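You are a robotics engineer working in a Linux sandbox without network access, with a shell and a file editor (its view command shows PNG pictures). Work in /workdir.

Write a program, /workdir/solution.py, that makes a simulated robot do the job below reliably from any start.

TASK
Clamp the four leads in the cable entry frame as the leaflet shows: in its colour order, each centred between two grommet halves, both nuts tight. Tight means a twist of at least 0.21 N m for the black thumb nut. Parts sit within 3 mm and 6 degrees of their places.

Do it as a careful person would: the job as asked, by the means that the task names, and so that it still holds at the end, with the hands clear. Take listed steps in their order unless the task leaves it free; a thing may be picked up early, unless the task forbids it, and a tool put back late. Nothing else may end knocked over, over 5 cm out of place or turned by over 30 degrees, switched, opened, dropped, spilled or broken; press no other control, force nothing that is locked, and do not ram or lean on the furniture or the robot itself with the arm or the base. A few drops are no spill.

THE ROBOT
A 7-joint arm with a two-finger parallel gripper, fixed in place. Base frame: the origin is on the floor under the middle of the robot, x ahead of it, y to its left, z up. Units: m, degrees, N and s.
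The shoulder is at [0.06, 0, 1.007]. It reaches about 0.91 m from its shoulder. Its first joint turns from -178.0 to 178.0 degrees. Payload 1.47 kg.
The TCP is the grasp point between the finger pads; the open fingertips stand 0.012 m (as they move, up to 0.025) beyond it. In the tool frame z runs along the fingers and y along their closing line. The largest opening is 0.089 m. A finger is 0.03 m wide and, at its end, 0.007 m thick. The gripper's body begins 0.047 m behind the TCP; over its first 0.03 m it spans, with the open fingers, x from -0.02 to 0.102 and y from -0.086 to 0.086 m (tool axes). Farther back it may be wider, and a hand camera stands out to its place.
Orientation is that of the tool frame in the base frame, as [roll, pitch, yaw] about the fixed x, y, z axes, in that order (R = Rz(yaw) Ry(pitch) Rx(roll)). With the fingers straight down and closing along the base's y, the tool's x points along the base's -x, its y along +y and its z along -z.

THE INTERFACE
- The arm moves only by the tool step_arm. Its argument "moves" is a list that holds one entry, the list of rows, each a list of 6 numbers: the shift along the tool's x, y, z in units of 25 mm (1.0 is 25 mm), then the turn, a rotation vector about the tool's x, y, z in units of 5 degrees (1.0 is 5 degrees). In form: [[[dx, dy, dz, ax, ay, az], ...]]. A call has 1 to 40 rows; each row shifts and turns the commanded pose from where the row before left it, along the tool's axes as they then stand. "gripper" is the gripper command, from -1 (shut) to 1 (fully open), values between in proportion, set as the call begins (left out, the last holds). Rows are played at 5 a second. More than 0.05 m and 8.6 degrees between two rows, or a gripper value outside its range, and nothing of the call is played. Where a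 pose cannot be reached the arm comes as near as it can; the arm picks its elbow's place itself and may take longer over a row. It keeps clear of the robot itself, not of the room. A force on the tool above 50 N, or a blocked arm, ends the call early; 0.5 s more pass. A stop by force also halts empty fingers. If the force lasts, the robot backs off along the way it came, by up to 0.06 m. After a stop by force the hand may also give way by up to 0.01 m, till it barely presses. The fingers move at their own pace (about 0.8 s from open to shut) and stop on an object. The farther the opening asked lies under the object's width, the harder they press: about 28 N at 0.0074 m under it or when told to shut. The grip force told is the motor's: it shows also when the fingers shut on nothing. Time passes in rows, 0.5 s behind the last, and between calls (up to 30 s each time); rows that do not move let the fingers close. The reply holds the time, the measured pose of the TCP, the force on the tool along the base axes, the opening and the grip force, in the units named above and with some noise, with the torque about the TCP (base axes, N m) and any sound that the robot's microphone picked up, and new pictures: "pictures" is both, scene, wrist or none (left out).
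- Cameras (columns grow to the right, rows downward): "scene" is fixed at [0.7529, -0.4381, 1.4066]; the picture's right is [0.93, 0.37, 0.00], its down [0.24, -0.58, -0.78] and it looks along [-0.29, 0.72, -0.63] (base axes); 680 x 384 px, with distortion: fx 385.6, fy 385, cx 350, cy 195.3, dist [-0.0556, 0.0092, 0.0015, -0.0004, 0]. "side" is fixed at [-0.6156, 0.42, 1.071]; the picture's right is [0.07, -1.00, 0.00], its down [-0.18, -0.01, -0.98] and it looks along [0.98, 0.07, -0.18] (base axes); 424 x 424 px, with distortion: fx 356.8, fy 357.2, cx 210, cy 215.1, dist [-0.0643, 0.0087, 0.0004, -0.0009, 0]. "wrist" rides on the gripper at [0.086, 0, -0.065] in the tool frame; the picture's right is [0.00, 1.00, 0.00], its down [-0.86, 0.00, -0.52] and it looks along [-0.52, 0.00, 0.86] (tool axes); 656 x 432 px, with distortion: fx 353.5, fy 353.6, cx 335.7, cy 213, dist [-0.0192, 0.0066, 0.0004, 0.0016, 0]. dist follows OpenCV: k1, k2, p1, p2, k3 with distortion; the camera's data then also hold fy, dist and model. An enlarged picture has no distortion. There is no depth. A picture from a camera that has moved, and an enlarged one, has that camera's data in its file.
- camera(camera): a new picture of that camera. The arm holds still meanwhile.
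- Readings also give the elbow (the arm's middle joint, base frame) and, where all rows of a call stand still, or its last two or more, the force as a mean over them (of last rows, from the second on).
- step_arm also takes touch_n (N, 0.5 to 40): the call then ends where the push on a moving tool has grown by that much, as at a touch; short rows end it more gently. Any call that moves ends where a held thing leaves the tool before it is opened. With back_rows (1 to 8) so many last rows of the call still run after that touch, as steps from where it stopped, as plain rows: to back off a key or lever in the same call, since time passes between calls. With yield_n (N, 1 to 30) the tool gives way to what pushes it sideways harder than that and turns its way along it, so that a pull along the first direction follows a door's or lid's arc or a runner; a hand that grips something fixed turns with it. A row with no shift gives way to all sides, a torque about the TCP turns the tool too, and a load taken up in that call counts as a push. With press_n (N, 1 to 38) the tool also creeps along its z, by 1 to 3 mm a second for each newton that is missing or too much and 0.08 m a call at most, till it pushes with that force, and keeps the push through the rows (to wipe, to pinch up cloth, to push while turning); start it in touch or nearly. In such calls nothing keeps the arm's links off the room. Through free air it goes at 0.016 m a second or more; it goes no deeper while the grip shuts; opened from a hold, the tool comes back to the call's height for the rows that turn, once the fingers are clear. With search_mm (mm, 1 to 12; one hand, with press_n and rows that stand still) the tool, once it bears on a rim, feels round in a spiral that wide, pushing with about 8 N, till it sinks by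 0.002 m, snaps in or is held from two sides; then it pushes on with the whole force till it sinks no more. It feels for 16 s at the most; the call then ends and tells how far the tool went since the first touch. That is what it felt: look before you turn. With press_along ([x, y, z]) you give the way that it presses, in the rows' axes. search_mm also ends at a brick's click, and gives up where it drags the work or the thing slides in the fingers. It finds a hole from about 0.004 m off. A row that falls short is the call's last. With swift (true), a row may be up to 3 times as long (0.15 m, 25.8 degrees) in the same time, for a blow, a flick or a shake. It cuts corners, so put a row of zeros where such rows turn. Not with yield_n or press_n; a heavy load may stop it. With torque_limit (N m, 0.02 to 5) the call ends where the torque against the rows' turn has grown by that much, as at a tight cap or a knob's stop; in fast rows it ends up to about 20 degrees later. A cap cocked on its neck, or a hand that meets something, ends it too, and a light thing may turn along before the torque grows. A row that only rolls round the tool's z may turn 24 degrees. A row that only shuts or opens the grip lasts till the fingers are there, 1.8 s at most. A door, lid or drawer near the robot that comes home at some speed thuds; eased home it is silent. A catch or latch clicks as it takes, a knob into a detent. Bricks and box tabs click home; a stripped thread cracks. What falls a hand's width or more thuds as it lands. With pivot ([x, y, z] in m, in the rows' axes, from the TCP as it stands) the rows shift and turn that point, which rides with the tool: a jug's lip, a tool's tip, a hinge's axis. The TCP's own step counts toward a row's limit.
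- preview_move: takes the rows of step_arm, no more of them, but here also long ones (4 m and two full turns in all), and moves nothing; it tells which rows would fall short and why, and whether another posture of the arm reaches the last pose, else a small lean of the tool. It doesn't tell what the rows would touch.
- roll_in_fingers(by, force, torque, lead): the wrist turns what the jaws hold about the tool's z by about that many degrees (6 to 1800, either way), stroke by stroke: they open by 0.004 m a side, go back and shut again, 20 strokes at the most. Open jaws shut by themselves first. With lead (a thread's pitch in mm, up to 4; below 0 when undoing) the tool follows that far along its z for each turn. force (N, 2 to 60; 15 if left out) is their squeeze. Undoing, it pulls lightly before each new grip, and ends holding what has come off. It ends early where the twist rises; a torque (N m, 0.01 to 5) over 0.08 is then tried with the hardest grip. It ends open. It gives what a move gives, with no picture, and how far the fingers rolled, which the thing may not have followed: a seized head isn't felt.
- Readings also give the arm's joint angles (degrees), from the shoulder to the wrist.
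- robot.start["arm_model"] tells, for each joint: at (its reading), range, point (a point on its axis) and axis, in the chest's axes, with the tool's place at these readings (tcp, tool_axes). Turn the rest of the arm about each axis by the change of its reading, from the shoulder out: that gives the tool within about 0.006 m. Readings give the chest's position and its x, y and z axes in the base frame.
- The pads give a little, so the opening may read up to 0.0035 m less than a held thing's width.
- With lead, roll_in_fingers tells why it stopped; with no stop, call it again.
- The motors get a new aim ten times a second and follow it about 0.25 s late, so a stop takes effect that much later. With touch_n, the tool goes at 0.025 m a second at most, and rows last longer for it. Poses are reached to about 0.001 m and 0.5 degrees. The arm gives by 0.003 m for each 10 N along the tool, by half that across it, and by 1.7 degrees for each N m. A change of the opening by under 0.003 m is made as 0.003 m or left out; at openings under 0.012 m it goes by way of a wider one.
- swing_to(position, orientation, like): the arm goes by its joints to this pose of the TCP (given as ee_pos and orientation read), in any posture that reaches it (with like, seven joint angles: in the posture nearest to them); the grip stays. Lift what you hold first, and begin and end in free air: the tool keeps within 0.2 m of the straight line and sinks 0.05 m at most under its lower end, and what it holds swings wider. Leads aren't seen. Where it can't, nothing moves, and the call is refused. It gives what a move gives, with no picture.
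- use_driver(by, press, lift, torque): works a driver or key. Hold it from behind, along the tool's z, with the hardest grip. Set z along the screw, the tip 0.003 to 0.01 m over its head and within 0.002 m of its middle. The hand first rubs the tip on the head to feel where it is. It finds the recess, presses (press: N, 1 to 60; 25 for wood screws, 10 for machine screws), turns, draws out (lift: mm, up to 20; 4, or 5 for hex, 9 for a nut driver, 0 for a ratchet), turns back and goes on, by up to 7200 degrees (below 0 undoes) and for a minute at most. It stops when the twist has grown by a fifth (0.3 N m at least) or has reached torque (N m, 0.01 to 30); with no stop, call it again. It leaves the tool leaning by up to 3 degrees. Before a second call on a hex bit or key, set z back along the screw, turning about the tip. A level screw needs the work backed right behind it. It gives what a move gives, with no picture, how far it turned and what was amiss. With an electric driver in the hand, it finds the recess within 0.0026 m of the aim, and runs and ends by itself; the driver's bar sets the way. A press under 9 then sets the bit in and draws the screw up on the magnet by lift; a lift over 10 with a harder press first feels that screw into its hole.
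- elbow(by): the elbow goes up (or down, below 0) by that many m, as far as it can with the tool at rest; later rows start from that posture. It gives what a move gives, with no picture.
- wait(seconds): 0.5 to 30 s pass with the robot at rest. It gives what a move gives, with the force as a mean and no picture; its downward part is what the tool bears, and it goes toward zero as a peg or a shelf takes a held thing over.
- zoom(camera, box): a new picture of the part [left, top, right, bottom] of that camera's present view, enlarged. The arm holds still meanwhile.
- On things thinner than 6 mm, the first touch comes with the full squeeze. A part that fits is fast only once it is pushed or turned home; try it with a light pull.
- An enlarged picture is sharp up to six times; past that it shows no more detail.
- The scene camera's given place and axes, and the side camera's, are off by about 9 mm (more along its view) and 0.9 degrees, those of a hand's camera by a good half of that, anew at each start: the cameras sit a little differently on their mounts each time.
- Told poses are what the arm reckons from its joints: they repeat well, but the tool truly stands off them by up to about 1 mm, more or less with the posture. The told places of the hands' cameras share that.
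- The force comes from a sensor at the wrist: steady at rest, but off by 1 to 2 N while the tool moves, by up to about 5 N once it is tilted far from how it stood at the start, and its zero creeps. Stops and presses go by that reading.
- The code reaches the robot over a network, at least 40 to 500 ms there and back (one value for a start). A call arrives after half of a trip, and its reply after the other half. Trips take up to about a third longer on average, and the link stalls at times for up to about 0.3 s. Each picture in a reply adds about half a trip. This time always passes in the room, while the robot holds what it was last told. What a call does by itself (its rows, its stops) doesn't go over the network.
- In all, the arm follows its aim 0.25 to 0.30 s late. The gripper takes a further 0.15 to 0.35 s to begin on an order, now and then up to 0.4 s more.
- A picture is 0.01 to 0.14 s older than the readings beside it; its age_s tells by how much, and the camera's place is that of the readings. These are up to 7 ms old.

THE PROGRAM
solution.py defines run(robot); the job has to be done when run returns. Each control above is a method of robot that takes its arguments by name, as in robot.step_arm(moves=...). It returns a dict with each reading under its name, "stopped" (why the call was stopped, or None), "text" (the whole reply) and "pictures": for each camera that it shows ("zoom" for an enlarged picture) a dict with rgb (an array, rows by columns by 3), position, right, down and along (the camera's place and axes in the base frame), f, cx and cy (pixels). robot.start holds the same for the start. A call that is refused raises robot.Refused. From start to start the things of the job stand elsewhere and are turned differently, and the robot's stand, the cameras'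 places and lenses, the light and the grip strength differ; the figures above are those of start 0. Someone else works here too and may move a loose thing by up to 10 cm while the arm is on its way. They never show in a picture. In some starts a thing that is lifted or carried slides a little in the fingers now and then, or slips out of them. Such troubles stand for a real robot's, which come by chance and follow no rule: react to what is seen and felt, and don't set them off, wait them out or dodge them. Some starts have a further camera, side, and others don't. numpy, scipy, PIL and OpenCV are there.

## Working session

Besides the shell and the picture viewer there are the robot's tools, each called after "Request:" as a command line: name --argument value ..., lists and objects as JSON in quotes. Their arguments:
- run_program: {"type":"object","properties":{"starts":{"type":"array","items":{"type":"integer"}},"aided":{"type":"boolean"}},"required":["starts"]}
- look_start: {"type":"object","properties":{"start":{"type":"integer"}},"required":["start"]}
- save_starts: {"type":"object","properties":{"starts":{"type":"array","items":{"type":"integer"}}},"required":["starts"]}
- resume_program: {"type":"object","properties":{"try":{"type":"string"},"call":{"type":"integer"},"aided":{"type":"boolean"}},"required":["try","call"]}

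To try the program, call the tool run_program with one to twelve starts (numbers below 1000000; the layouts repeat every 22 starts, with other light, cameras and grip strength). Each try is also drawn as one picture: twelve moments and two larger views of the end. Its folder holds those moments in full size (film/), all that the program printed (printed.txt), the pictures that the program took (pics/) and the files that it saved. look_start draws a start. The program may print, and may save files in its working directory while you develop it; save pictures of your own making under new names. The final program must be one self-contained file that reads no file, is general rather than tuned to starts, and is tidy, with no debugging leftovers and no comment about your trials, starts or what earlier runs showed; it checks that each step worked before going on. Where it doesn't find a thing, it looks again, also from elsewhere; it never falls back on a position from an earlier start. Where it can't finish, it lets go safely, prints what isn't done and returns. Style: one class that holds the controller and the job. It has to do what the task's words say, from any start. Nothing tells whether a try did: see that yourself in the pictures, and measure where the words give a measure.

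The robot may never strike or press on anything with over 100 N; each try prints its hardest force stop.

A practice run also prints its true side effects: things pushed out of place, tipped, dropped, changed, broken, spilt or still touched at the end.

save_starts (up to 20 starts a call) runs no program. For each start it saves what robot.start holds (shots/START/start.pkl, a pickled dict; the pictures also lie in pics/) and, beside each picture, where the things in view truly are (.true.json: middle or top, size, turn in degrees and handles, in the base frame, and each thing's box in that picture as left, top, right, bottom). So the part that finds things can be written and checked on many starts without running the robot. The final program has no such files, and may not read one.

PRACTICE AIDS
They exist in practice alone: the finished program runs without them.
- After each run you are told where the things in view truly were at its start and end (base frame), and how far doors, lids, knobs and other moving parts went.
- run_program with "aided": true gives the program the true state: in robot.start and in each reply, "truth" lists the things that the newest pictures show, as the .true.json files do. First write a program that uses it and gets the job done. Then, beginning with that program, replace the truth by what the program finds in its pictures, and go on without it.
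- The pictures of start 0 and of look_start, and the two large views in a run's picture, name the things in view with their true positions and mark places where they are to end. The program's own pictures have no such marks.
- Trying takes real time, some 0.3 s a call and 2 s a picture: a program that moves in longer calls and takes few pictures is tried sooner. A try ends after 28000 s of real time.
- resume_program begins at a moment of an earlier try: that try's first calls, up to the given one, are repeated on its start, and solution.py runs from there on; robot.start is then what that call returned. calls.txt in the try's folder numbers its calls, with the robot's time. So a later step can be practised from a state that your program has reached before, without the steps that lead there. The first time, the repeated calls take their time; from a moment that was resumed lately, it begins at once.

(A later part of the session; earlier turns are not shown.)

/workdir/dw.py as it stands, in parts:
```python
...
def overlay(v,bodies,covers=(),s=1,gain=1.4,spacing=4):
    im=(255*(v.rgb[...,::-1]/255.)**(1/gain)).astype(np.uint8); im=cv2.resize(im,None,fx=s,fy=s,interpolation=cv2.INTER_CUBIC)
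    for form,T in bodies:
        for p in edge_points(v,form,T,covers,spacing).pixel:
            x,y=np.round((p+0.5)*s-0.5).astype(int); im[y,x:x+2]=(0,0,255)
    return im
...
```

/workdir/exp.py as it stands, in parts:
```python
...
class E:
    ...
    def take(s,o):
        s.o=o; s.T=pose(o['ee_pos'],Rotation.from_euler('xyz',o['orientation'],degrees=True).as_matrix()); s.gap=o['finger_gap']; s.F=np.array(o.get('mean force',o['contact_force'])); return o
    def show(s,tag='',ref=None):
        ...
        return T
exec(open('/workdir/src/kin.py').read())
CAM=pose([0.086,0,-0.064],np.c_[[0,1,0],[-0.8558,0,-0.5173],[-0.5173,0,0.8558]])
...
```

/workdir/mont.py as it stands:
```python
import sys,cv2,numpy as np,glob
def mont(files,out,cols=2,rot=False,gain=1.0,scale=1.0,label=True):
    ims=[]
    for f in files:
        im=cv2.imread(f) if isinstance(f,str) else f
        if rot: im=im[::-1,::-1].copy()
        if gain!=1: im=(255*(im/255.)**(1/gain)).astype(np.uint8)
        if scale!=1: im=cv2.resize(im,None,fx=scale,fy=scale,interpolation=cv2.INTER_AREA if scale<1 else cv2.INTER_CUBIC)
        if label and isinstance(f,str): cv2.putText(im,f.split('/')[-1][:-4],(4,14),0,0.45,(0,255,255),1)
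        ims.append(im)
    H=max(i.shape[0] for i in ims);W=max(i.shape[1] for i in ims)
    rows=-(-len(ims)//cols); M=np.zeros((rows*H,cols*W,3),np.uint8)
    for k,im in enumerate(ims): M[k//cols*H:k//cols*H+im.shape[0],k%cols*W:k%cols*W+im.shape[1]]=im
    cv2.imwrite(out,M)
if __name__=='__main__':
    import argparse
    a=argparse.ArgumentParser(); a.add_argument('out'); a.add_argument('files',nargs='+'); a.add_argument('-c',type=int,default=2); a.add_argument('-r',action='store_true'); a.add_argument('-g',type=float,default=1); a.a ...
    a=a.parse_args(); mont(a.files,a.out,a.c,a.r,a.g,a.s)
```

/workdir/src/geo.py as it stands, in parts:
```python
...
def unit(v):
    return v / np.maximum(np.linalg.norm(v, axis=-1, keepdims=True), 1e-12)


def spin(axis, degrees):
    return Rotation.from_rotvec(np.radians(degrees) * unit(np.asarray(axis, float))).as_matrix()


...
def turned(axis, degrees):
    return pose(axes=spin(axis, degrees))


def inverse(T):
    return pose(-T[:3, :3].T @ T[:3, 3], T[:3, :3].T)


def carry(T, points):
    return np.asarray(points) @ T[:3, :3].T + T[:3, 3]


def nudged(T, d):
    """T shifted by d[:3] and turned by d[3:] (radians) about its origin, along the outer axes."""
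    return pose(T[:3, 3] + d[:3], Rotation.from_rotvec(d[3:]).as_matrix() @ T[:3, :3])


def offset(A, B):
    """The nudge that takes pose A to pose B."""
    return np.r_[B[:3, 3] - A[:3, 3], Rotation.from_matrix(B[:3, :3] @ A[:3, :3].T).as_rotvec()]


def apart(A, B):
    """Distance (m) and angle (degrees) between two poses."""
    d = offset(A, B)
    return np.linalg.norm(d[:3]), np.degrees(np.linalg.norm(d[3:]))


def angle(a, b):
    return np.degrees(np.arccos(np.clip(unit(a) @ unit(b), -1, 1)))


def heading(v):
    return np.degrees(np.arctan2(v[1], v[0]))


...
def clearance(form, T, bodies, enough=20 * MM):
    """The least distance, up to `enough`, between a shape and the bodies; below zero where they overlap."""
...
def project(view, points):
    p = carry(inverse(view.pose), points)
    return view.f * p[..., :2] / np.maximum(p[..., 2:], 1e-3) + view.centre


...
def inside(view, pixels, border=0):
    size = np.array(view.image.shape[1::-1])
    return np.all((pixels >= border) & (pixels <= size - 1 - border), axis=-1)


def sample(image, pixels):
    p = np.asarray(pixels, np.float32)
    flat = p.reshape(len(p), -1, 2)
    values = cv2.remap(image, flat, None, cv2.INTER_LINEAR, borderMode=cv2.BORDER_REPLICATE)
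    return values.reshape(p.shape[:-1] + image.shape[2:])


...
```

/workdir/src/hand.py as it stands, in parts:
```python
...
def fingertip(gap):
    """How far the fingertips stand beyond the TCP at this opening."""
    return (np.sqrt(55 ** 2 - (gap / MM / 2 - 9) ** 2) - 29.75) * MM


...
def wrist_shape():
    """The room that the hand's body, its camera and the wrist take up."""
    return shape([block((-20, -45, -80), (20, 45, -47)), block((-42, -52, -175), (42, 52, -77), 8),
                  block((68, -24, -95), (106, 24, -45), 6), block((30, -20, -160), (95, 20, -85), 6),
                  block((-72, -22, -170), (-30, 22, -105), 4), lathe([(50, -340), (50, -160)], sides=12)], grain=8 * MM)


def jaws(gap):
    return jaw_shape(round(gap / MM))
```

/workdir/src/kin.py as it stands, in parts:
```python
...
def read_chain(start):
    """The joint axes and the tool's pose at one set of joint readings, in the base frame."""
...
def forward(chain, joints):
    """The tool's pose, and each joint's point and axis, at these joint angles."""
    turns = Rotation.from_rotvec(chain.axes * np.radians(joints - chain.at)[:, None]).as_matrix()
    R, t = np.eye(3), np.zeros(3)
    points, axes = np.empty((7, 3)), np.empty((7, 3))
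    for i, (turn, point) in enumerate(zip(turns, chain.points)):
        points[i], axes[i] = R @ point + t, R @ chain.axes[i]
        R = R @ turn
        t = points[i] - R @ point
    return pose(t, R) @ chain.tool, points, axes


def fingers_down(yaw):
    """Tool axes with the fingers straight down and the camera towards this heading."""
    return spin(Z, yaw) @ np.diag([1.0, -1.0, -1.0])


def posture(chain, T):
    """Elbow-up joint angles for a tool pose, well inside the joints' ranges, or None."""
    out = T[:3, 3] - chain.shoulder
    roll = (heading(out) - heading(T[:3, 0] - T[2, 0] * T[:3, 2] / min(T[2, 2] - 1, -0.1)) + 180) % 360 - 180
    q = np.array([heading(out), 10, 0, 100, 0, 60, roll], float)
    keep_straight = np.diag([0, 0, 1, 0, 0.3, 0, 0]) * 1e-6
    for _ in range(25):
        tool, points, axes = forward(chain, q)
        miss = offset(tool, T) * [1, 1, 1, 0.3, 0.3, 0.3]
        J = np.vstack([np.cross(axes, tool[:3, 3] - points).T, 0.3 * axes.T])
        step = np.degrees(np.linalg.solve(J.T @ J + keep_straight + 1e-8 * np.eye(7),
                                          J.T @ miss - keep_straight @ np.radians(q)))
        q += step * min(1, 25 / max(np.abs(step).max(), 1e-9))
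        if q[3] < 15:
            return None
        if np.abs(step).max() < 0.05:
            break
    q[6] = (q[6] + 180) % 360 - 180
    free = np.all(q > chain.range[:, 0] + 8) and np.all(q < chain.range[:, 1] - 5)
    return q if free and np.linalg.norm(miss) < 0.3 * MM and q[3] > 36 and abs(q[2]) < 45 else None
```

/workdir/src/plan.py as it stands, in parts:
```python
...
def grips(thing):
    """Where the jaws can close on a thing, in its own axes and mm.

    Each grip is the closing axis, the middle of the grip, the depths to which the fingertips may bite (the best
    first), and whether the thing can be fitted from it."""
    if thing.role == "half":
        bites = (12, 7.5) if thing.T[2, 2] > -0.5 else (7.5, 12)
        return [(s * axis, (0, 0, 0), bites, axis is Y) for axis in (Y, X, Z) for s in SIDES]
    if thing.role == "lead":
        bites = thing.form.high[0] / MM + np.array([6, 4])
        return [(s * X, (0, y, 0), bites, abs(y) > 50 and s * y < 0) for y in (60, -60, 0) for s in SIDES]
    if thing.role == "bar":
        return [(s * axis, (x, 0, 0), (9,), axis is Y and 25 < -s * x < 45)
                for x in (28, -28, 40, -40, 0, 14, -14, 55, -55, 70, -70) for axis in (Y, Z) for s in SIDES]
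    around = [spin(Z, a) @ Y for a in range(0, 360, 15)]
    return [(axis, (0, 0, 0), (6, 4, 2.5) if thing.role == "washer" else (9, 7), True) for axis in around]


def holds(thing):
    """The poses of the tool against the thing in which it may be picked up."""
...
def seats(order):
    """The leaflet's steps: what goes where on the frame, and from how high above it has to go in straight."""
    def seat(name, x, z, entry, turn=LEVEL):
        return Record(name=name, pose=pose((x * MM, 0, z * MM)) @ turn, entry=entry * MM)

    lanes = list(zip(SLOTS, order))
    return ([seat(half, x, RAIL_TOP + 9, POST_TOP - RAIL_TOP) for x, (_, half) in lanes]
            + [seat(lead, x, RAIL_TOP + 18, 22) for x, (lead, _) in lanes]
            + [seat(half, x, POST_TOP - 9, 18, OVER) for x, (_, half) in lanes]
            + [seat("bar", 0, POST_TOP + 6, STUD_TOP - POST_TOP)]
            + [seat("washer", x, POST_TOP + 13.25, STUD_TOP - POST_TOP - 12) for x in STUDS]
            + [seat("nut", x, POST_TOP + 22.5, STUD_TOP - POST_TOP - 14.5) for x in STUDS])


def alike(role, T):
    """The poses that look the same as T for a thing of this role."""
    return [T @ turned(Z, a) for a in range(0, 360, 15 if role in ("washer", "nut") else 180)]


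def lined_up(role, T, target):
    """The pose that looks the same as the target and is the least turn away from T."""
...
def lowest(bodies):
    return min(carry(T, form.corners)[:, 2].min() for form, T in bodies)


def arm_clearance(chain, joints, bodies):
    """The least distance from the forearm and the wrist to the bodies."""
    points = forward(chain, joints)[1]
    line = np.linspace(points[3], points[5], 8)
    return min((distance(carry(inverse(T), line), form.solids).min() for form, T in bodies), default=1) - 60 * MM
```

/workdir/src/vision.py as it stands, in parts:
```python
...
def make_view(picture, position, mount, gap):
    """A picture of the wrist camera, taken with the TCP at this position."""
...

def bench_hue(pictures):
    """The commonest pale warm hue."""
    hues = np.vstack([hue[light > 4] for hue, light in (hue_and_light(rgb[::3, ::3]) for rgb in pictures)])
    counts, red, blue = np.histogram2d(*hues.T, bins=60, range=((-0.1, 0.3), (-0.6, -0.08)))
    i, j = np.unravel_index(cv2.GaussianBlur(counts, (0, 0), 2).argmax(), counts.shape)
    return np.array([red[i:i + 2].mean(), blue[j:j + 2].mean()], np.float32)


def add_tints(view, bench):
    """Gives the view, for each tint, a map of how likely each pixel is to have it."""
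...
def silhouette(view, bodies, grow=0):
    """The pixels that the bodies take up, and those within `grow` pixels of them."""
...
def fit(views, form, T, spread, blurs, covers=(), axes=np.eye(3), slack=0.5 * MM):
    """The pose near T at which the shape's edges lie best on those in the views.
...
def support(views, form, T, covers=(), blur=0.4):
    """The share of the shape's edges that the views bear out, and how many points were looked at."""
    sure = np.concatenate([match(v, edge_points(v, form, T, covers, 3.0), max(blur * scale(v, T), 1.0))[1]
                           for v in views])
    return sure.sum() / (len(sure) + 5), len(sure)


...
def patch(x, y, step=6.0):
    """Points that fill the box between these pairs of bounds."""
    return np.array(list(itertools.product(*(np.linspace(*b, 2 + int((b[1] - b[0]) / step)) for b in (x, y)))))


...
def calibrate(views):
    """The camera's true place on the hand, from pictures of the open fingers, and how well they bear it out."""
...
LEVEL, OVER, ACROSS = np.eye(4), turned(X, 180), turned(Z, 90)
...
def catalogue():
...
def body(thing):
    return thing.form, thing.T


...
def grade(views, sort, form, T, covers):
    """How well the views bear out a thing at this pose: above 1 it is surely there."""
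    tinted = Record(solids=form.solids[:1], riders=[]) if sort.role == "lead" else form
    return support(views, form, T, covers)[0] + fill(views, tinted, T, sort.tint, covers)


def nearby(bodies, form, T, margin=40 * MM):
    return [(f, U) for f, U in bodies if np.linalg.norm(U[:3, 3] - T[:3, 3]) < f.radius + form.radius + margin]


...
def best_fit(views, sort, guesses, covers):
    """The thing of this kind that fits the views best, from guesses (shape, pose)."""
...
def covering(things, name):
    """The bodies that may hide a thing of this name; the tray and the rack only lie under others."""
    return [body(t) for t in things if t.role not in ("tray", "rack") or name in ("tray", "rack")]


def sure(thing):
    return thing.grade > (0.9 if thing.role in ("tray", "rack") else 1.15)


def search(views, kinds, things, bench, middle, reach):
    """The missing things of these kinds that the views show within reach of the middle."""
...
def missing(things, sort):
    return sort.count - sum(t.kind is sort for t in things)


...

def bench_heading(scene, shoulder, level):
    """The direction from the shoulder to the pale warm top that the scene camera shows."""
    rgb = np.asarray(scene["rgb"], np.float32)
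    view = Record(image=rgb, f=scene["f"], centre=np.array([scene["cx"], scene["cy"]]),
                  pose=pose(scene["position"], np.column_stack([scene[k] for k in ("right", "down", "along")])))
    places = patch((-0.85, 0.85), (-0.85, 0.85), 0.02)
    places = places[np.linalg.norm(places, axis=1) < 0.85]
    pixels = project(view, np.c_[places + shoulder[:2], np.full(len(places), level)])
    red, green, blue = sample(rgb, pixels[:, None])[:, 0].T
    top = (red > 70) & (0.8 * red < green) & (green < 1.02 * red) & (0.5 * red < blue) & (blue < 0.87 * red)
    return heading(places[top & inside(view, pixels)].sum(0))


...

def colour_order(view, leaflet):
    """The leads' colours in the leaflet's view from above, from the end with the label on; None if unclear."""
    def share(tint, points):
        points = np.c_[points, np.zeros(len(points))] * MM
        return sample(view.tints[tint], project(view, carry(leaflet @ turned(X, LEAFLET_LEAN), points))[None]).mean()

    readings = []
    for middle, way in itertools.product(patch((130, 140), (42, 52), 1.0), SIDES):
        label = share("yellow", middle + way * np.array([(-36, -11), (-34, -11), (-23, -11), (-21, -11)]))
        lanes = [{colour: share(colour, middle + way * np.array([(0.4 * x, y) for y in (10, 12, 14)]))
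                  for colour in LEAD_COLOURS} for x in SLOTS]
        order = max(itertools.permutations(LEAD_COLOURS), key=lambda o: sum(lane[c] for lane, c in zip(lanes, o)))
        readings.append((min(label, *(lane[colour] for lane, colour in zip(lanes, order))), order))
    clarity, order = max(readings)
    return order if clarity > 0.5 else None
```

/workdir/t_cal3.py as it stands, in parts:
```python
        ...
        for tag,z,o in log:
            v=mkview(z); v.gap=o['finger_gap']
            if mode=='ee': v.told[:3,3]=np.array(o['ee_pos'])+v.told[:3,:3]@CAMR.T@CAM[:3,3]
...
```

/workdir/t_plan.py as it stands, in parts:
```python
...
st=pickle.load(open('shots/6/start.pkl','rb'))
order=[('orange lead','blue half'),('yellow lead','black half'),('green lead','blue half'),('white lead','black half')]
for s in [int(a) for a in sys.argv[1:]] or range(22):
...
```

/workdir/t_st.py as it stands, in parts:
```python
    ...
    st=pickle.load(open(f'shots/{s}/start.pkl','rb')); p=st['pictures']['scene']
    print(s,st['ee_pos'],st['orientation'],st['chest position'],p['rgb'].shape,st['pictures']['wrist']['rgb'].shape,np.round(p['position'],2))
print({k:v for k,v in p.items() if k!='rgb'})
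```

```bash
cd /workdir; python3 - <<'E'
s=open('src/vision.py').read()
a=s.index("def bench_heading("); b=s.index("def colour_order(")
s=s[:a]+'''def fixed_view(picture):
    """A picture of a camera in the room, good for rough places only."""
    rgb = np.asarray(picture["rgb"], np.float32)
    return Record(rgb=rgb, image=rgb, f=picture["f"], centre=np.array([picture["cx"], picture["cy"]]),
                  pose=pose(picture["position"], np.column_stack([picture[k] for k in ("right", "down", "along")])))


def bench_heading(views, shoulder, level):
    """The direction from the shoulder to the pale warm top that the views show on about this level."""
    places = patch((-0.85, 0.85), (-0.85, 0.85), 0.02)
    places = places[np.linalg.norm(places, axis=1) < 0.85]
    top = np.zeros(len(places), bool)
    for view in views:
        pixels = project(view, np.c_[places + shoulder[:2], np.full(len(places), level)])
        red, green, blue = sample(view.rgb, pixels).T
        top |= inside(view, pixels) & (red > 70) & (abs(green / 0.91 - red) < 0.12 * red) & (abs(blue - 0.68 * red) < 0.19 * red)
    return heading(places[top].sum(0))


def bench_level(views, middle, levels):
    """The one of the levels on which the views agree best about where the bench is bare."""
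    places = patch((-0.6, 0.6), (-0.6, 0.6), 0.008) + middle[:2]
    layers = [np.dstack([view.tints["bench"], ~silhouette(view, view.covers, 3)]) for view in views]

    def discord(z):
        pixels = [project(view, np.c_[places, np.full(len(places), z)]) for view in views]
        bare, seen = np.array([sample(layer, p) * inside(view, p)[:, None]
                               for view, layer, p in zip(views, layers, pixels)]).T
        mean = np.sum(seen * bare, 1, keepdims=True) / (seen.sum(1, keepdims=True) + 1e-6)
        return np.average((bare - mean) ** 2, weights=seen)

    return min(levels, key=discord)


'''+s[b:]
open('src/vision.py','w').write(s)

s=open('src/kin.py').read()
s=s.replace("q[3] > 36","q[3] > 24").replace("if q[3] < 15:","if q[3] < 10:")
open('src/kin.py','w').write(s)

s=open('src/plan.py').read()
s=s.replace("(x, 0, 0), (9,), axis","(x, 0, 0), (9, 6), axis")
s+='''

def way_in(T):
    """The direction, as near to straight up as the jaws allow, in which the open hand leaves the pose."""
    return unit(Z - T[2, 1] * T[:3, 1])


def backed(T, by):
    return pose(by * way_in(T)) @ T


def lifted(T, by):
    return pose(by * Z) @ T
'''
open('src/plan.py','w').write(s)
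E
cat > src/job.py <<'E'


# ---------------------------------------------------------------- the job

CRUISE = 110 * MM       # how high over the bench the hand and its load travel
HOVER = 30 * MM         # how far before its grip the hand takes a last look
NUT_TORQUE, THREAD_PITCH = 0.3, 1.25
WHOLE_PICTURE = (0, 0, 656, 432)
SEARCH_ORDER = (("lead",), ("bar",), ("tray",), ("rack",), ("half", "nut", "washer"))


class Job:
    """Drives the arm and clamps the leads. A step that does not work raises RuntimeError and is tried anew."""

    def __init__(self, robot):
        self.robot = robot
        self.chain = read_chain(robot.start)
        self.kinds = catalogue()
        self.things, self.steps, self.held = [], [], None
        self.mount, self.hue, self.facing = CAMERA, None, 0.0
        self.bench = self.chain.shoulder[2] - 0.25
        self.read(robot.start)

    def the(self, name):
        return next((t for t in self.things if t.name == name), None)

    def bodies(self, but=None):
        """All that stands in the way, without what is in the hand."""
        return [body(t) for t in self.things if t is not but and not (self.held and t is self.held.thing)]

    def load(self, T):
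        """What the hand holds, with the tool at T."""
        return [(self.held.thing.form, T @ self.held.pose)] if self.held else []

    def middle(self):
        return self.chain.shoulder + spin(Z, self.facing) @ (0.5 * X)

    # ------------------------------------------------------------ moving

    def read(self, reply):
        self.tool = pose(reply["ee_pos"], Rotation.from_euler("xyz", reply["orientation"], degrees=True).as_matrix())
        self.gap, self.joints = reply["finger_gap"], np.array(reply["joint angles"])
        self.force = np.array(reply.get("mean force", reply["contact_force"]))
        return reply["stopped"]

    def step(self, path, rests=0, **options):
        """Plays the poses and then some rows at rest; tells why the arm was stopped, if it was."""
        shifts = [offset(LEVEL, inverse(a) @ b) for a, b in zip([self.tool, *path], path)]
        rows = [np.r_[d[:3] / 0.025, np.degrees(d[3:]) / 5].tolist() for d in shifts] + [[0.0] * 6] * rests
        return self.read(self.robot.step_arm(moves=[rows], **options))

    def glide(self, T, pace, rests=0, **options):
        """Goes straight to T in rows of this length."""
        length, turn = apart(self.tool, T)
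        count = int(np.clip(np.ceil(max(length / pace, turn / 3)), 1, 36))
        d = offset(self.tool, T)
        return self.step([nudged(self.tool, d * (i + 1) / count) for i in range(count)], rests, **options)

    def move(self, T, rests=0):
        """Goes straight to T, where nothing should be met."""
        stopped = self.glide(T, 10 * MM, rests, touch_n=12)
        if stopped:
            raise RuntimeError(stopped)

    def settle(self, T):
        self.move(T, 3)
        for _ in range(3):
            miss = offset(self.tool, T)
            if np.linalg.norm(miss[:2]) < 0.2 * MM:
                break
            self.move(nudged(self.tool, 0.7 * miss), 3)

    def grip(self, gap):
        self.step([], 1, gripper=float(np.clip(2 * gap / OPEN - 1, -1, 1)))

    def free(self, joints, margin):
        """Whether the arm, the hand and its load keep clear of everything in this posture."""
        T = forward(self.chain, joints)[0]
        own = [(jaws(self.gap), T), (wrist_shape(), T), *self.load(T)]
        floor = lowest(own) - margin
        tall = [(form, U) for form, U in self.bodies() if carry(U, form.corners)[:, 2].max() > floor]
        return (floor > self.bench and arm_clearance(self.chain, joints, tall) > margin
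                and all(clearance(*part, tall) > margin for part in own))

    def inward(self, T, by):
        return pose(by * unit((self.chain.shoulder - T[:3, 3]) * (1, 1, 0))) @ T

    def raised(self, T, height=CRUISE):
        """The reachable pose nearest over T in which the hand and its load are this high over the bench."""
        T = lifted(T, max(0, self.bench + height - lowest([(jaws(self.gap), T), (wrist_shape(), T), *self.load(T)])))
        for pull in (0, 10, 20, 35, 50, 80, -30, -60):
            if posture(self.chain, self.inward(T, pull * MM)) is not None:
                return self.inward(T, pull * MM)
        raise RuntimeError("no way over the place")

    def rise(self):
        if lowest([(jaws(self.gap), self.tool), *self.load(self.tool)]) < self.bench + CRUISE - 5 * MM:
            self.move(self.raised(self.tool))

    def travel(self, T):
        """Takes the hand through the free air over the things to the pose over T."""
        self.rise()
        goal = self.raised(T)
        first, last = lifted(self.inward(self.tool, 0.12), 0.05), lifted(self.inward(goal, 0.12), 0.05)
        for route in ([goal], [last, goal], [first, goal], [first, last, goal]):
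            postures = [posture(self.chain, stop) for stop in route]
            if all(q is not None for q in postures) and all(
                    self.free(q, 8 * MM) for a, b in zip([self.joints, *postures], postures)
                    for q in np.linspace(a, b, 3 + int(np.abs(b - a).max() / 8))[1:]):
                break
        else:
            raise RuntimeError("no free way to the place")
        for stop, joints in zip(route, postures):
            orientation = Rotation.from_matrix(stop[:3, :3]).as_euler("xyz", degrees=True)
            stopped = self.read(self.robot.swing_to(position=stop[:3, 3].tolist(), orientation=orientation.tolist(),
                                                    like=joints.tolist()))
            if stopped:
                raise RuntimeError(stopped)

    # ------------------------------------------------------------ looking

    def zoom(self, box):
        self.step([], 1)
        picture = self.robot.zoom(camera="wrist", box=[int(round(side)) for side in box])["pictures"]["zoom"]
        view = make_view(picture, self.tool[:3, 3], self.mount, self.gap)
        return view if self.hue is None else add_tints(view, self.hue)

    def picture(self, points, margin):
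        """An enlarged picture of the points and a margin round them."""
        whole = Record(pose=self.tool @ self.mount, **self.lens)
        size = np.array(WHOLE_PICTURE[2:])
        pixels = np.clip(project(whole, np.vstack([points + margin * s * a for a in (X, Y) for s in SIDES])), 0, size)
        half = size / 2 * np.clip((np.ptp(pixels, axis=0) / size).max(), 0.2, 1)
        middle = np.clip((pixels.min(0) + pixels.max(0)) / 2, half, size - half)
        return self.zoom(np.r_[middle - half, middle + half])

    def camera_at(self, eye, tilt):
        """The tool's pose with the camera at this place, turned away from the robot, and the fingers tilted outward."""
        axes = fingers_down(heading(eye - self.chain.shoulder)) @ spin(Y, tilt)
        return pose(eye - axes @ CAMERA[:3, 3], axes)

    def look_at(self, points, margin, sideways, inward):
        """A picture of the points from about the direction that leans this many degrees from straight above."""
        point = points.mean(0)
        radial = spin(Z, heading(point - self.chain.shoulder))
        least = max(0.26, 1.3 * (np.linalg.norm(points - point, axis=1).max() + margin))
        for more, farther in itertools.product((0, 12, -12, 24, -24, 36), (0, 0.07, 0.15)):
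            direction = radial @ spin(X, sideways) @ spin(Y, -inward - more) @ Z
            eye = point + (least + farther) * direction
            slant = np.degrees(np.arctan2(direction @ unit((self.chain.shoulder - eye) * (1, 1, 0)), direction[2]))
            T = self.camera_at(eye, 24 + slant)
            joints = posture(self.chain, T)
            if (joints is not None and lowest([(jaws(self.gap), T), *self.load(T)]) > self.bench + CRUISE
                    and self.free(joints, 15 * MM)):
                self.travel(T)
                return self.picture(points, margin)
        raise RuntimeError("no view of the place")

    def look_twice(self, points, margin, attempt=0):
        """Two pictures of the points, from other directions at each attempt."""
        sideways, inward = ((22, 0), (16, 20), (16, -20))[attempt % 3]
        views = [self.look_at(points, margin, s * sideways, s * inward) for s in SIDES]
        for view in views:
            view.covers += self.load(view.tool)
        return views

    def sweep(self, radius, turns):
        """Pictures from high over the bench, along an arc round the shoulder."""
        views = []
        for turn in turns:
            eye = self.chain.shoulder + spin(Z, self.facing + turn) @ (radius, 0, 0.165)
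            self.travel(self.camera_at(eye, 31))
            views.append(self.zoom(WHOLE_PICTURE))
            views[-1].covers += self.load(views[-1].tool)
        return views

    def prepare(self):
        """Finds the bench, the camera's true place on the hand, all the things and the leaflet's order."""
        self.grip(OPEN)
        scene = fixed_view(self.robot.start["pictures"]["scene"])
        self.facing = bench_heading([scene], self.chain.shoulder, self.bench)
        for turn in (0, 30, -30, 15):
            self.travel(self.camera_at(self.chain.shoulder + spin(Z, self.facing + turn) @ (0.62, 0, 0.165), 31))
            self.mount, quality = calibrate([self.zoom((30, 240, 320, 432)), self.zoom((350, 240, 640, 432))])
            if quality > 0.58:
                break
        else:
            raise RuntimeError("the fingers do not show clearly")
        views = self.sweep(0.38, (-50, -17, 17, 50))
        self.lens = dict(f=views[0].f, centre=views[0].centre)
        self.facing = bench_heading([scene, *views], self.chain.shoulder, self.bench)
        views += self.sweep(0.66, (55, 33, 11, -11, -33, -55))
        self.hue = bench_hue([view.rgb for view in views])
        views = [add_tints(view, self.hue) for view in views]
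        self.bench = bench_level(views, self.middle(), self.bench + np.arange(-0.12, 0.12, 0.005)) - 4 * MM
        self.take_in(views, self.middle(), 0.68, (("leaflet",), ("frame",)))
        if not self.the("frame") or not self.the("leaflet"):
            raise RuntimeError("the frame or the leaflet is not to be seen")
        self.measure_frame()
        self.take_in(views, self.middle(), 0.68, SEARCH_ORDER)
        self.read_leaflet()

    def take_in(self, views, middle, reach, groups):
        """Adds the missing things that the views show, one group of roles after the other."""
        for roles in groups:
            kinds = [sort for sort in self.kinds.values() if sort.role in roles]
            self.things += search(views, kinds, self.things, self.bench, middle, reach)

    def measure_frame(self):
        """Looks closely at the frame, which also tells how high the bench is."""
        frame = self.the("frame")
        views = self.look_twice(carry(frame.T, frame.form.corners), 15 * MM)
        frame.T = fit(views, frame.form, frame.T, (5, 5, 5, 0.05, 0.05, 3), (3, 2, 2, 1.5, 1, 0.7, 0.5, 0.4, 0.3, 0.3))
        self.bench = frame.T[2, 3]

    def read_leaflet(self):
        leaflet = self.the("leaflet")
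        panel = carry(leaflet.T @ turned(X, LEAFLET_LEAN), np.c_[patch((67, 200), (9, 96), 200), np.zeros(4)] * MM)
        for sideways, inward in ((0, 35), (20, 30), (-20, 30), (0, 20)):
            view = self.look_at(panel, 15 * MM, sideways, inward)
            order = colour_order(view, fit([view], *body(leaflet), (4, 4, 1, 0.2, 0.05, 1), (3, 2, 1.5, 1, 0.7, 0.5)))
            leads = [self.find(colour + " lead") for colour in order or ()]
            if leads:
                self.steps = seats([(lead.name, "blue half" if lead.form.high[0] > 9 * MM else "black half") for lead in leads])
                return
        raise RuntimeError("the leaflet cannot be read")

    def survey(self, attempt):
        """Looks over the whole bench and finds anew all that is not fitted."""
        turns = np.linspace(-58, 58, 6 + attempt % 2)
        views = self.sweep((0.42, 0.48, 0.36)[attempt % 3], turns[::2]) + self.sweep((0.62, 0.68, 0.56)[attempt % 3], turns[::-1])
        self.things = [t for t in self.things if t.seat or t.role in ("frame", "leaflet") or self.held and t is self.held.thing]
        self.take_in(views, self.middle(), 0.68, SEARCH_ORDER)

    def loose(self, name):
        return [t for t in self.things if t.name == name and not t.seat]

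    def find(self, name):
        for attempt in range(3):
            if not self.loose(name):
                self.survey(attempt)
        if not self.loose(name):
            raise RuntimeError(f"no {name} is to be seen")
        return self.loose(name)[0]

    def inspect(self, thing, attempt):
        """Looks closely at a thing and its neighbours; tells whether it is still there."""
        views = self.look_twice(carry(thing.T, thing.form.corners), 35 * MM, attempt)
        there = False
        for other in self.things:
            if other is thing or (not other.seat and other.role not in ("frame", "leaflet")
                                  and clearance(*body(thing), [body(other)], 30 * MM) < 30 * MM):
                rest = [t for t in self.things if t is not other]
                guesses = [(other.form, other.T)]
                if other is thing:
                    guesses += [(other.form, lined_up("washer", other.T, pose(other.T[:3, 3])))]
                seen = best_fit(views, other.kind, guesses, covering(rest, other.name))
                if sure(seen):
                    other.T, there = seen.T, there or other is thing
        return there

    def see_frame(self, view):
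        """Corrects the frame's place, and that of all on it, by one picture."""
        frame = self.the("frame")
        covers = [*self.load(view.tool)]
        T = fit([view], frame.form, frame.T, (3, 3, 1, 0.05, 0.05, 2), (2, 1.5, 1, 0.7, 0.5, 0.4, 0.3, 0.2, 0.2, 0.15), covers)
        if support([view], frame.form, T, covers)[0] < 0.35:
            raise RuntimeError("the frame is not where it was")
        self.set_frame(T)

    def set_frame(self, T):
        frame = self.the("frame")
        frame.T = T
        frame.form.riders = [(t.form, t.seat.pose) for t in self.things if t.seat]
        for thing in self.things:
            if thing.seat:
                thing.T = T @ thing.seat.pose

    def see_load(self, view):
        """Corrects how the held thing sits in the hand, by one picture."""
        thing = self.held.thing
        T = fit([view], thing.form, view.tool @ self.held.pose, (2, 0.5, 1.5, 1, 4, 1),
                (2, 1.5, 1, 0.7, 0.5, 0.4, 0.3, 0.2, 0.2, 0.15), axes=view.tool[:3, :3])
        if support([view], thing.form, T)[0] < 0.35:
            raise RuntimeError(f"the {thing.name} has moved in the hand")
        self.held.pose = inverse(view.tool) @ T

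    # ------------------------------------------------------------ planning

    def room(self, T, width, opening, bodies):
        """How much room the jaws have at T while they move between two gaps; None where the hand cannot be."""
        joints = posture(self.chain, T)
        if (joints is None or lowest([(wrist_shape(), T)]) < self.bench + 8 * MM
                or lowest([(jaws(width), T)]) < self.bench + MM
                or any(clearance(jaws(gap), T, bodies) < MM for gap in (opening, width, (width + opening) / 2))
                or clearance(wrist_shape(), T, bodies) < 8 * MM or arm_clearance(self.chain, joints, bodies) < 10 * MM):
            return None
        spare = clearance(jaws(opening), lifted(T, 4 * MM), bodies, 5 * MM)
        return Record(cost=0.03 * abs(joints[6]) + 3 * (5 - spare / MM) + max(0, 50 - joints[3]))

    def pick_ways(self, thing, wanted=lambda hold: True):
        """The holds by which the thing can be picked up where it lies, roughly the best first."""
        others = self.bodies(but=thing)
        for hold in sorted(filter(wanted, holds(thing)), key=lambda hold: hold.cost):
            T = lifted(thing.T @ hold.pose, 2.5 * MM * hold.pinch)
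            for extra, cost in ((12 * MM, 0), (7 * MM, 10)):
                room = self.room(T, hold.width, hold.width + extra, others)
                if room:
                    yield Record(hold=hold, opening=hold.width + extra, cost=hold.cost + room.cost + cost)
                    break

    def plan(self, thing, targets, wanted=lambda hold: True, lift=0.0):
        """The best way to take the thing to one of the target poses, or None."""
        others, best = self.bodies(but=thing), None
        for way in self.pick_ways(thing, wanted):
            if best and way.hold.cost > best.cost - 12:
                break
            ends = [(target, lifted(target @ way.hold.pose, max(lift, 2.5 * MM * way.hold.pinch))) for target in targets]
            for target, T in sorted(ends, key=lambda end: -end[1][:3, 0] @ (end[1][:3, 3] - self.chain.shoulder)):
                room = self.room(T, way.hold.width, way.hold.width + 6 * MM, others)
                if room:
                    if not best or way.cost + room.cost < best.cost:
                        best = Record(**{**vars(way), "cost": way.cost + room.cost, "target": target})
                    break
        return best

    # ------------------------------------------------------------ handling

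    def pick(self, thing, way):
        hold = way.hold
        self.grip(way.opening)
        self.travel(backed(thing.T @ hold.pose, HOVER))
        self.move(backed(thing.T @ hold.pose, HOVER))
        view = self.picture(carry(thing.T, thing.form.corners), 12 * MM)
        covers = nearby(covering([t for t in self.things if t is not thing], thing.name), *body(thing))
        T = fit([view], *body(thing), (3, 3, 0.7, 1, 1, 3), (2, 1.5, 1, 0.7, 0.5, 0.4, 0.3, 0.2, 0.2), covers)
        if grade([view], thing.kind, thing.form, T, covers) < 0.9:
            raise RuntimeError(f"the {thing.name} is not where it was")
        thing.T = lined_up(thing.role, thing.T, T)
        grasp = thing.T @ hold.pose
        self.settle(backed(grasp, 16 * MM))
        stopped = self.glide(backed(grasp, -2 * MM * hold.pinch), (1 if hold.pinch else 3) * MM, 2, touch_n=3 if hold.pinch else 5)
        if stopped and apart(self.tool, grasp)[0] > 3 * MM:
            raise RuntimeError(f"the fingers met something beside the {thing.name}")
        self.grip(0)
        if not -4.5 * MM < self.gap - hold.width < 2.5 * MM:
            raise RuntimeError(f"the {thing.name} is not well in the hand")
        sunk = carry(inverse(grasp), self.tool[:3, 3]) * (1, 0, 1)
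        self.held = Record(thing=thing, pose=inverse(hold.pose @ pose(sunk)), width=hold.width)
        self.move(backed(self.tool, 25 * MM))

    def release(self):
        self.held.thing.T = self.tool @ self.held.pose
        width, self.held = self.held.width, None
        self.grip(width + 6 * MM)

    def insert(self, seat, target):
        """Takes the held thing to its seat, which lies at `target` on the frame, and lets go there."""
        thing, frame = self.held.thing, self.the("frame")

        def over(height):
            U = lined_up(thing.role, frame.T @ target, frame.T @ target)
            return lifted(lined_up(thing.role, self.tool @ self.held.pose, U) @ inverse(self.held.pose), height)

        def look():
            near = carry(self.tool @ self.held.pose, thing.form.corners)
            view = self.picture(np.vstack([near, carry(frame.T @ target, thing.form.corners)]), 30 * MM)
            self.see_load(view)
            self.see_frame(view)

        self.travel(lifted(frame.T @ target @ inverse(self.held.pose), seat.entry + 20 * MM))
        look()
        for _ in range(4):
            self.settle(over(seat.entry + 4 * MM))
            look()
            self.settle(over(seat.entry + 3 * MM))
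            self.glide(over(seat.lift - 2 * MM), 2 * MM, touch_n=8)
            height = (self.tool @ self.held.pose)[2, 3] - (frame.T @ target)[2, 3]
            if height < seat.lift + 2.5 * MM:
                self.release()
                return
            self.move(lifted(self.tool, seat.entry + 4 * MM - height))
        raise RuntimeError(f"the {thing.name} does not go in")

    def check_seat(self, thing, seat):
        """Backs off and makes sure that the thing sits at its place."""
        frame = self.the("frame")
        self.move(backed(self.tool, HOVER + 10 * MM))
        view = self.picture(carry(thing.T, thing.form.corners), 30 * MM)
        thing.seat = seat
        self.set_frame(frame.T)
        self.see_frame(view)
        covers = self.bodies(but=thing)
        T = fit([view], *body(thing), (2, 2, 2, 3, 3, 3), (1.5, 1, 0.7, 0.5, 0.4, 0.3, 0.2, 0.2), [(f, U) for f, U in covers if f is not frame.form])
        return T

    def tighten(self, nut, seat):
        frame = self.the("frame")
        stud = frame.T @ seat.pose
        self.grip(nut.form.high[0] * 2 + 12 * MM)
        self.move(backed(self.tool, HOVER))
        T = pose(stud[:3, 3] + Z * (8 * MM - 3.5 * MM + fingertip(0.029)), fingers_down(heading(stud[:3, 3] - self.chain.shoulder)))
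        self.travel(lifted(T, HOVER))
        self.move(lifted(T, HOVER))
        self.see_frame(self.picture(carry(nut.T, nut.form.corners), 45 * MM))
        T[:2, 3] = (frame.T @ seat.pose)[:2, 3]
        self.settle(lifted(T, 14 * MM))
        self.move(T, 2)
        for _ in range(8):
            stopped = self.read(self.robot.roll_in_fingers(by=1800, force=20, torque=NUT_TORQUE, lead=THREAD_PITCH))
            if stopped:
                break

    def fit_part(self, seat, attempt):
        self.find(seat.name)
        frame = self.the("frame")
        thing = min(self.loose(seat.name), key=lambda t: (t.T[2, 2] * seat.pose[2, 2] < 0.5, apart(t.T, frame.T)[0]))
        if not self.inspect(thing, attempt):
            self.things.remove(thing)
            raise RuntimeError(f"the {thing.name} is not where it was")
        way = self.plan(thing, alike(thing.role, frame.T @ seat.pose), lambda hold: hold.fits, seat.lift)
        if not way:
            raise RuntimeError(f"no way to take the {thing.name}")
        self.pick(thing, way)
        self.insert(seat, inverse(frame.T) @ way.target)
        if thing.role == "nut":
            self.tighten(thing, seat)
        self.check_seat(thing, seat)

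    def work(self):
        if not self.steps:
            self.prepare()
        for seat in self.steps:
            if not any(t.seat is seat for t in self.things):
                self.fit_part(seat, 0)
        self.rise()
E
python3 - <<'E'
s=open('/workdir/src/plan.py').read()
s=s.replace("""    def seat(name, x, z, entry, turn=LEVEL):
        return Record(name=name, pose=pose((x * MM, 0, z * MM)) @ turn, entry=entry * MM)""","""    def seat(name, x, z, entry, turn=LEVEL, lift=0):
        return Record(name=name, pose=pose((x * MM, 0, z * MM)) @ turn, entry=entry * MM, lift=lift * MM)""")
s=s.replace("STUD_TOP - POST_TOP - 12) for","STUD_TOP - POST_TOP - 12, lift=6) for").replace("STUD_TOP - POST_TOP - 14.5) for","STUD_TOP - POST_TOP - 14.5, lift=8) for")
s=s.replace("what goes where on the frame, and from how high above it has to go in straight.\"\"\"","what goes where on the frame.\n\n    A part has to go in straight from `entry` above its seat, and is let go `lift` above it.\"\"\"")
open('/workdir/src/plan.py','w').write(s)
E
cat > /workdir/trace.py <<'E'
"""dev only: logs and overlays round the Job's methods"""
from dw import *
import dw, traceback
class Tr: pass
def install(robot, truth=False):
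    os.makedirs('ov',exist_ok=True); log=open('log.txt','w',buffering=1); st=Tr(); st.calls=0; st.pics=0; st.depth=0; st.t=0; st.truth=None; st.t0=time.time(); st.nov=0
    def say(*a): print(f'c{st.calls:4d} t{st.t:6.0f}','  '*st.depth,*a,file=log)
    class R:
        Refused=robot.Refused; start=robot.start
        def __getattr__(s,n):
            f=getattr(robot,n)
            def g(**k):
                o=f(**k); st.calls+=1; st.t=o.get('time_s',st.t); st.last=o
                if o.get('truth'): st.truth=o['truth']
                if o.get('stopped'): say('STOP',n,o['stopped'][:110],o.get('contact_force'),o.get('torque'))
                if 'sound' in o.get('text','') or 'heard' in o.get('text',''): say('SOUND',[l for l in o['text'].split('\n') if 'sound' in l or 'heard' in l])
                if n=='roll_in_fingers': say('roll',o.get('fingers rolled'),o.get('strokes'),o['ee_pos'],o['joint angles'][-1])
                return o
            return g
    def d6(A,B,R=np.eye(3)):
        d=offset(A,B); return ' '.join('%.2f'%x for x in np.r_[R.T@d[:3]/MM,np.degrees(R.T@d[3:])])
    def ov(tag,view,bodies,covers=()):
        st.nov+=1; cv2.imwrite(f'ov/{st.calls:04d}_{tag}.jpg',overlay(view,bodies,covers,gain=1.6),[1,90])
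    def wrap(name,before=None,after=None,quiet=False):
        f=getattr(Job,name)
        def g(j,*a,**k):
            if not quiet: say(name,*[getattr(x,'name',x) for x in a if hasattr(x,'name') or isinstance(x,(int,str))])
            b=before(j,*a,**k) if before else None; st.depth+=not quiet; t0=time.time()
            try: r=f(j,*a,**k)
            except RuntimeError as e:
                if not getattr(e,'told',0): say('TROUBLE',name,e); e.told=1
                raise
            finally: st.depth-=not quiet
            if after: after(j,r,b,*a,**k)
            return r
        setattr(Job,name,g)
    st.say,st.d6,st.ov,st.wrap=say,d6,ov,wrap
    import hooks; hooks.add(st,dw)
    return R(),st
def save(j,f):
    d={k:v for k,v in vars(j).items() if k!='robot'}; pickle.dump(d,open(f,'wb'))
def go(robot,state=None,main='work'):
    r,st=install(robot)
    if state:
        j=Job.__new__(Job); vars(j).update(pickle.load(open(state,'rb'))); j.robot=r; j.read(robot.start); st.calls=int(state.split('_')[-1][:-3])
    else: j=Job(r)
    st.save=lambda: save(j,f'state_{st.calls}.pk')
    try: getattr(j,main)()
    except Exception as e: st.say(traceback.format_exc()); print('EXC',repr(e))
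    print('fitted',sum(bool(t.seat) for t in j.things),'calls',st.calls,'t',st.t,'real %.0f'%(time.time()-st.t0),'troubles',open('log.txt').read().count('TROUBLE'))
E
cat > /workdir/hooks.py <<'E'
from dw import *
def add(st,dw):
    say,d6,ov,wrap=st.say,st.d6,st.ov,st.wrap
    def desc(j,t): return '%s r%.0f a%.0f z%.1f t%.0f g%.2f'%(t.name,100*np.linalg.norm(t.T[:2,3]-[.06,0]),heading(t.T[:3,3]-[.06,0,0]),(t.T[2,3]-j.bench)/MM,angle(t.T[:3,2],Z),t.grade)
    def a_zoom(j,v,b,box): st.view=v
    wrap('zoom',after=a_zoom,quiet=True)
    def a_prep(j,r,b): say('bench',round(j.bench,4),'facing',round(j.facing),'mount',d6(CAMERA,j.mount),[s.name for s in j.steps[:8]]); say('missing',[n for n,k in j.kinds.items() if missing(j.things,k)],'weak',[desc(j,t) for t in j.things if t.grade<1.25]); st.save()
    wrap('prepare',after=a_prep)
    def a_survey(j,r,b,*a): say('missing',[n for n,k in j.kinds.items() if missing(j.things,k)],[desc(j,t) for t in j.things if not t.seat and t.role not in('leaflet','tray','rack')])
    wrap('survey',after=a_survey)
    wrap('fit_part',after=lambda j,*a:st.save())
    def a_two(j,r,b,*a,**k): st.two=r
    wrap('look_twice',after=a_two,quiet=True)
    def a_insp(j,r,b,t,*a):
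        say('inspect',r,desc(j,t),'d',d6(b,t.T))
        for i,v in enumerate(st.two): ov(f'inspect{i}',v,[body(t)])
    wrap('inspect',lambda j,t,*a:t.T,a_insp,True)
    def a_plan(j,w,b,t,*a,**k):
        say('plan %.1fs'%(time.time()-b),w and 'lean %.0f/%.0f extra %.0f cost %.0f pinch %d at %s'%(angle((t.T@w.hold.pose)[:3,2],-Z),angle((w.target@w.hold.pose)[:3,2],-Z),(w.opening-w.hold.width)/MM,w.cost,w.hold.pinch,(carry(w.hold.pose,[0,0,fingertip(w.hold.width)])/MM).round(1)))
    wrap('plan',lambda *a,**k:time.time(),a_plan,True)
    def a_pick(j,r,b,t,w):
        say('picked d',d6(b,t.T),'gap %.1f'%(j.gap/MM),'sunk',d6(inverse(w.hold.pose),j.held.pose),'F',j.force); ov('pick',st.view,[body(t)])
    wrap('pick',lambda j,t,w:t.T,a_pick,True)
    def a_load(j,r,b,v): say('load d',d6(b,j.held.pose),'s%.2f n%d'%support([v],*j.load(v.tool)[0]))
    wrap('see_load',lambda j,v:j.held.pose,a_load,True)
    def a_frame(j,r,b,v):
        F=j.the('frame'); say('frame d',d6(b,F.T,b[:3,:3]),'z %.2f'%((F.T[2,3]-j.bench)/MM),'s%.2f n%d'%support([v],*body(F),j.load(v.tool))); ov('frame',v,[body(F)]+j.load(v.tool),[])
    wrap('see_frame',lambda j,v:j.the('frame').T,a_frame,True)
    def b_rel(j): F=j.the('frame').T; say('release at',(carry(inverse(F),(j.tool@j.held.pose)[:3,3])/MM).round(1),'F',j.force)
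    wrap('release',b_rel,None,True)
    def a_chk(j,T,b,t,s): say('seated d',d6(t.T,T,j.the('frame').T[:3,:3])); ov('seat',st.view,[(t.form,T)])
    wrap('check_seat',None,a_chk,True)
    for n in ('insert','tighten','measure_frame','read_leaflet','travel','move'): wrap(n,quiet=n in('travel','move','insert'))
E
mv /workdir/trace.py /workdir/tracer.py
cat > /workdir/solution.py <<'E'
import sys; sys.path.insert(0,'/workdir')
import tracer
def run(robot):
    tracer.go(robot)
E
cd /workdir; python3 -c "import tracer"
```

```text
(no output)
```

Request:
run_program --starts '[1]'

```text
start 1: the program ran to its end; ended at 165 s after 109 calls; force stops 0; side effects: ef low0 is still touched; picture: runs/018_start1/film.png
truly, at the start (base frame, m): 
truly, at the end (base frame, m): 
EXC RuntimeError('the blue half does not go in')
fitted 0 calls 109 t 164.4 real 147 troubles 1
```

```bash
cd /workdir/runs/018_start1; cut -c1-220 log.txt; ls ov
```

```text
c   0 t     0  prepare
c  36 t    39    measure_frame
c  42 t    52    read_leaflet
c  45 t    65  bench 0.7407 facing 42 mount -3.48 -0.55 2.99 -0.09 0.13 0.01 ['blue half', 'black half', 'blue half', 'black half', 'orange lead', 'yellow lead', 'green lead', 'white lead']
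c  45 t    65  missing [] weak []
c  45 t    65  fit_part blue half 0
c  51 t    72    inspect True blue half r42 a21 z8.5 t0 g1.58 d -0.08 0.13 0.64 -0.51 1.79 -0.48
c  51 t    72    plan 0.1s lean 0/0 extra 12 cost 5 pinch 0 at [ 0.  0. -3.]
c  63 t    95    picked d 0.29 0.34 0.03 0.31 -0.28 0.03 gap 32.8 sunk -0.59 0.00 0.99 0.00 0.00 0.00 F [ 0.2 -0.4 -0.2]
c  67 t   104    load d -0.98 0.04 1.10 -0.00 -0.87 -0.29 s0.68 n466
c  67 t   104    frame d 0.30 0.03 -0.22 0.00 0.06 -0.05 z -0.22 s0.64 n1064
c  73 t   114    load d -0.20 -0.03 0.10 0.50 -0.22 0.31 s0.67 n506
c  73 t   114    frame d -0.24 -0.07 0.30 -0.01 0.02 0.01 z 0.08 s0.68 n1211
c  78 t   122    STOP step_arm stopped in row 6: the force on the tool changed by as much as was asked; the commanded pose now lies on the ro [0.1, -0.5, 0.1] [0.04, 0.06, 0.02]
c  85 t   130    load d -0.09 -0.03 0.10 -0.14 -0.06 0.01 s0.67 n509
c  85 t   130    frame d 0.03 0.01 -0.09 -0.02 0.01 0.00 z -0.01 s0.68 n1213
c  90 t   139    STOP step_arm stopped in row 7: the force on the tool changed by as much as was asked; the commanded pose now lies on the ro [0.3, -0.5, 0.1] [0.02, 0.06, 0.01]
c  94 t   142    load d 0.05 0.04 -0.07 -0.18 0.06 -0.20 s0.67 n511
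c  94 t   142    frame d -0.13 -0.11 0.04 0.01 0.01 -0.02 z 0.03 s0.69 n1204
c  96 t   147    STOP step_arm stopped in row 7: the force on the tool changed by as much as was asked; the commanded pose now lies on the ro [-0.2, -1.0, 0.3] [0.02, 0.05, 0.02]
c 103 t   155    load d -0.03 -0.01 0.02 0.00 0.01 0.05 s0.68 n510
c 103 t   155    frame d -0.02 -0.09 -0.06 0.01 -0.01 -0.01 z -0.03 s0.68 n1209
c 108 t   163    STOP step_arm stopped in row 7: the force on the tool changed by as much as was asked; the commanded pose now lies on the ro [-0.2, -0.8, 0.6] [0.03, 0.07, 0.03]
c 109 t   164    TROUBLE insert the blue half does not go in
c 109 t   164  Traceback (most recent call last):
  File "/workdir/tracer.py", line 48, in go
    try: getattr(j,main)()
         ~~~~~~~~~~~~~~~^^
  File "/workdir/src/job.py", line 435, in work
    self.fit_part(seat, 0)
    ~~~~~~~~~~~~~^^^^^^^^^
  File "/workdir/tracer.py", line 29, in g
    try: r=f(j,*a,**k)
           ~^^^^^^^^^^
  File "/workdir/src/job.py", line 425, in fit_part
    self.insert(seat, inverse(frame.T) @ way.target)
    ~~~~~~~~~~~^^^^^^^^^^^^^^^^^^^^^^^^^^^^^^^^^^^^^
  File "/workdir/tracer.py", line 29, in g
    try: r=f(j,*a,**k)
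           ~^^^^^^^^^^
  File "/workdir/src/job.py", line 383, in insert
    raise RuntimeError(f"the {thing.name} does not go in")
RuntimeError: the blue half does not go in

0051_inspect0.jpg
0051_inspect1.jpg
0063_pick.jpg
0067_frame.jpg
0073_frame.jpg
0085_frame.jpg
0094_frame.jpg
0103_frame.jpg
```

```bash
cd /workdir/runs/018_start1; python3 ../../mont.py ../../tmp/m.png ov/0063_pick.jpg ov/0073_frame.jpg -s 1.4; grep -m1 STOP log.txt; ls pics | tail -4
```

```text
c  78 t   122    STOP step_arm stopped in row 6: the force on the tool changed by as much as was asked; the commanded pose now lies on the ro [0.1, -0.5, 0.1] [0.04, 0.06, 0.02]
116_zoom.json
116_zoom.png
126_zoom.json
126_zoom.png
```

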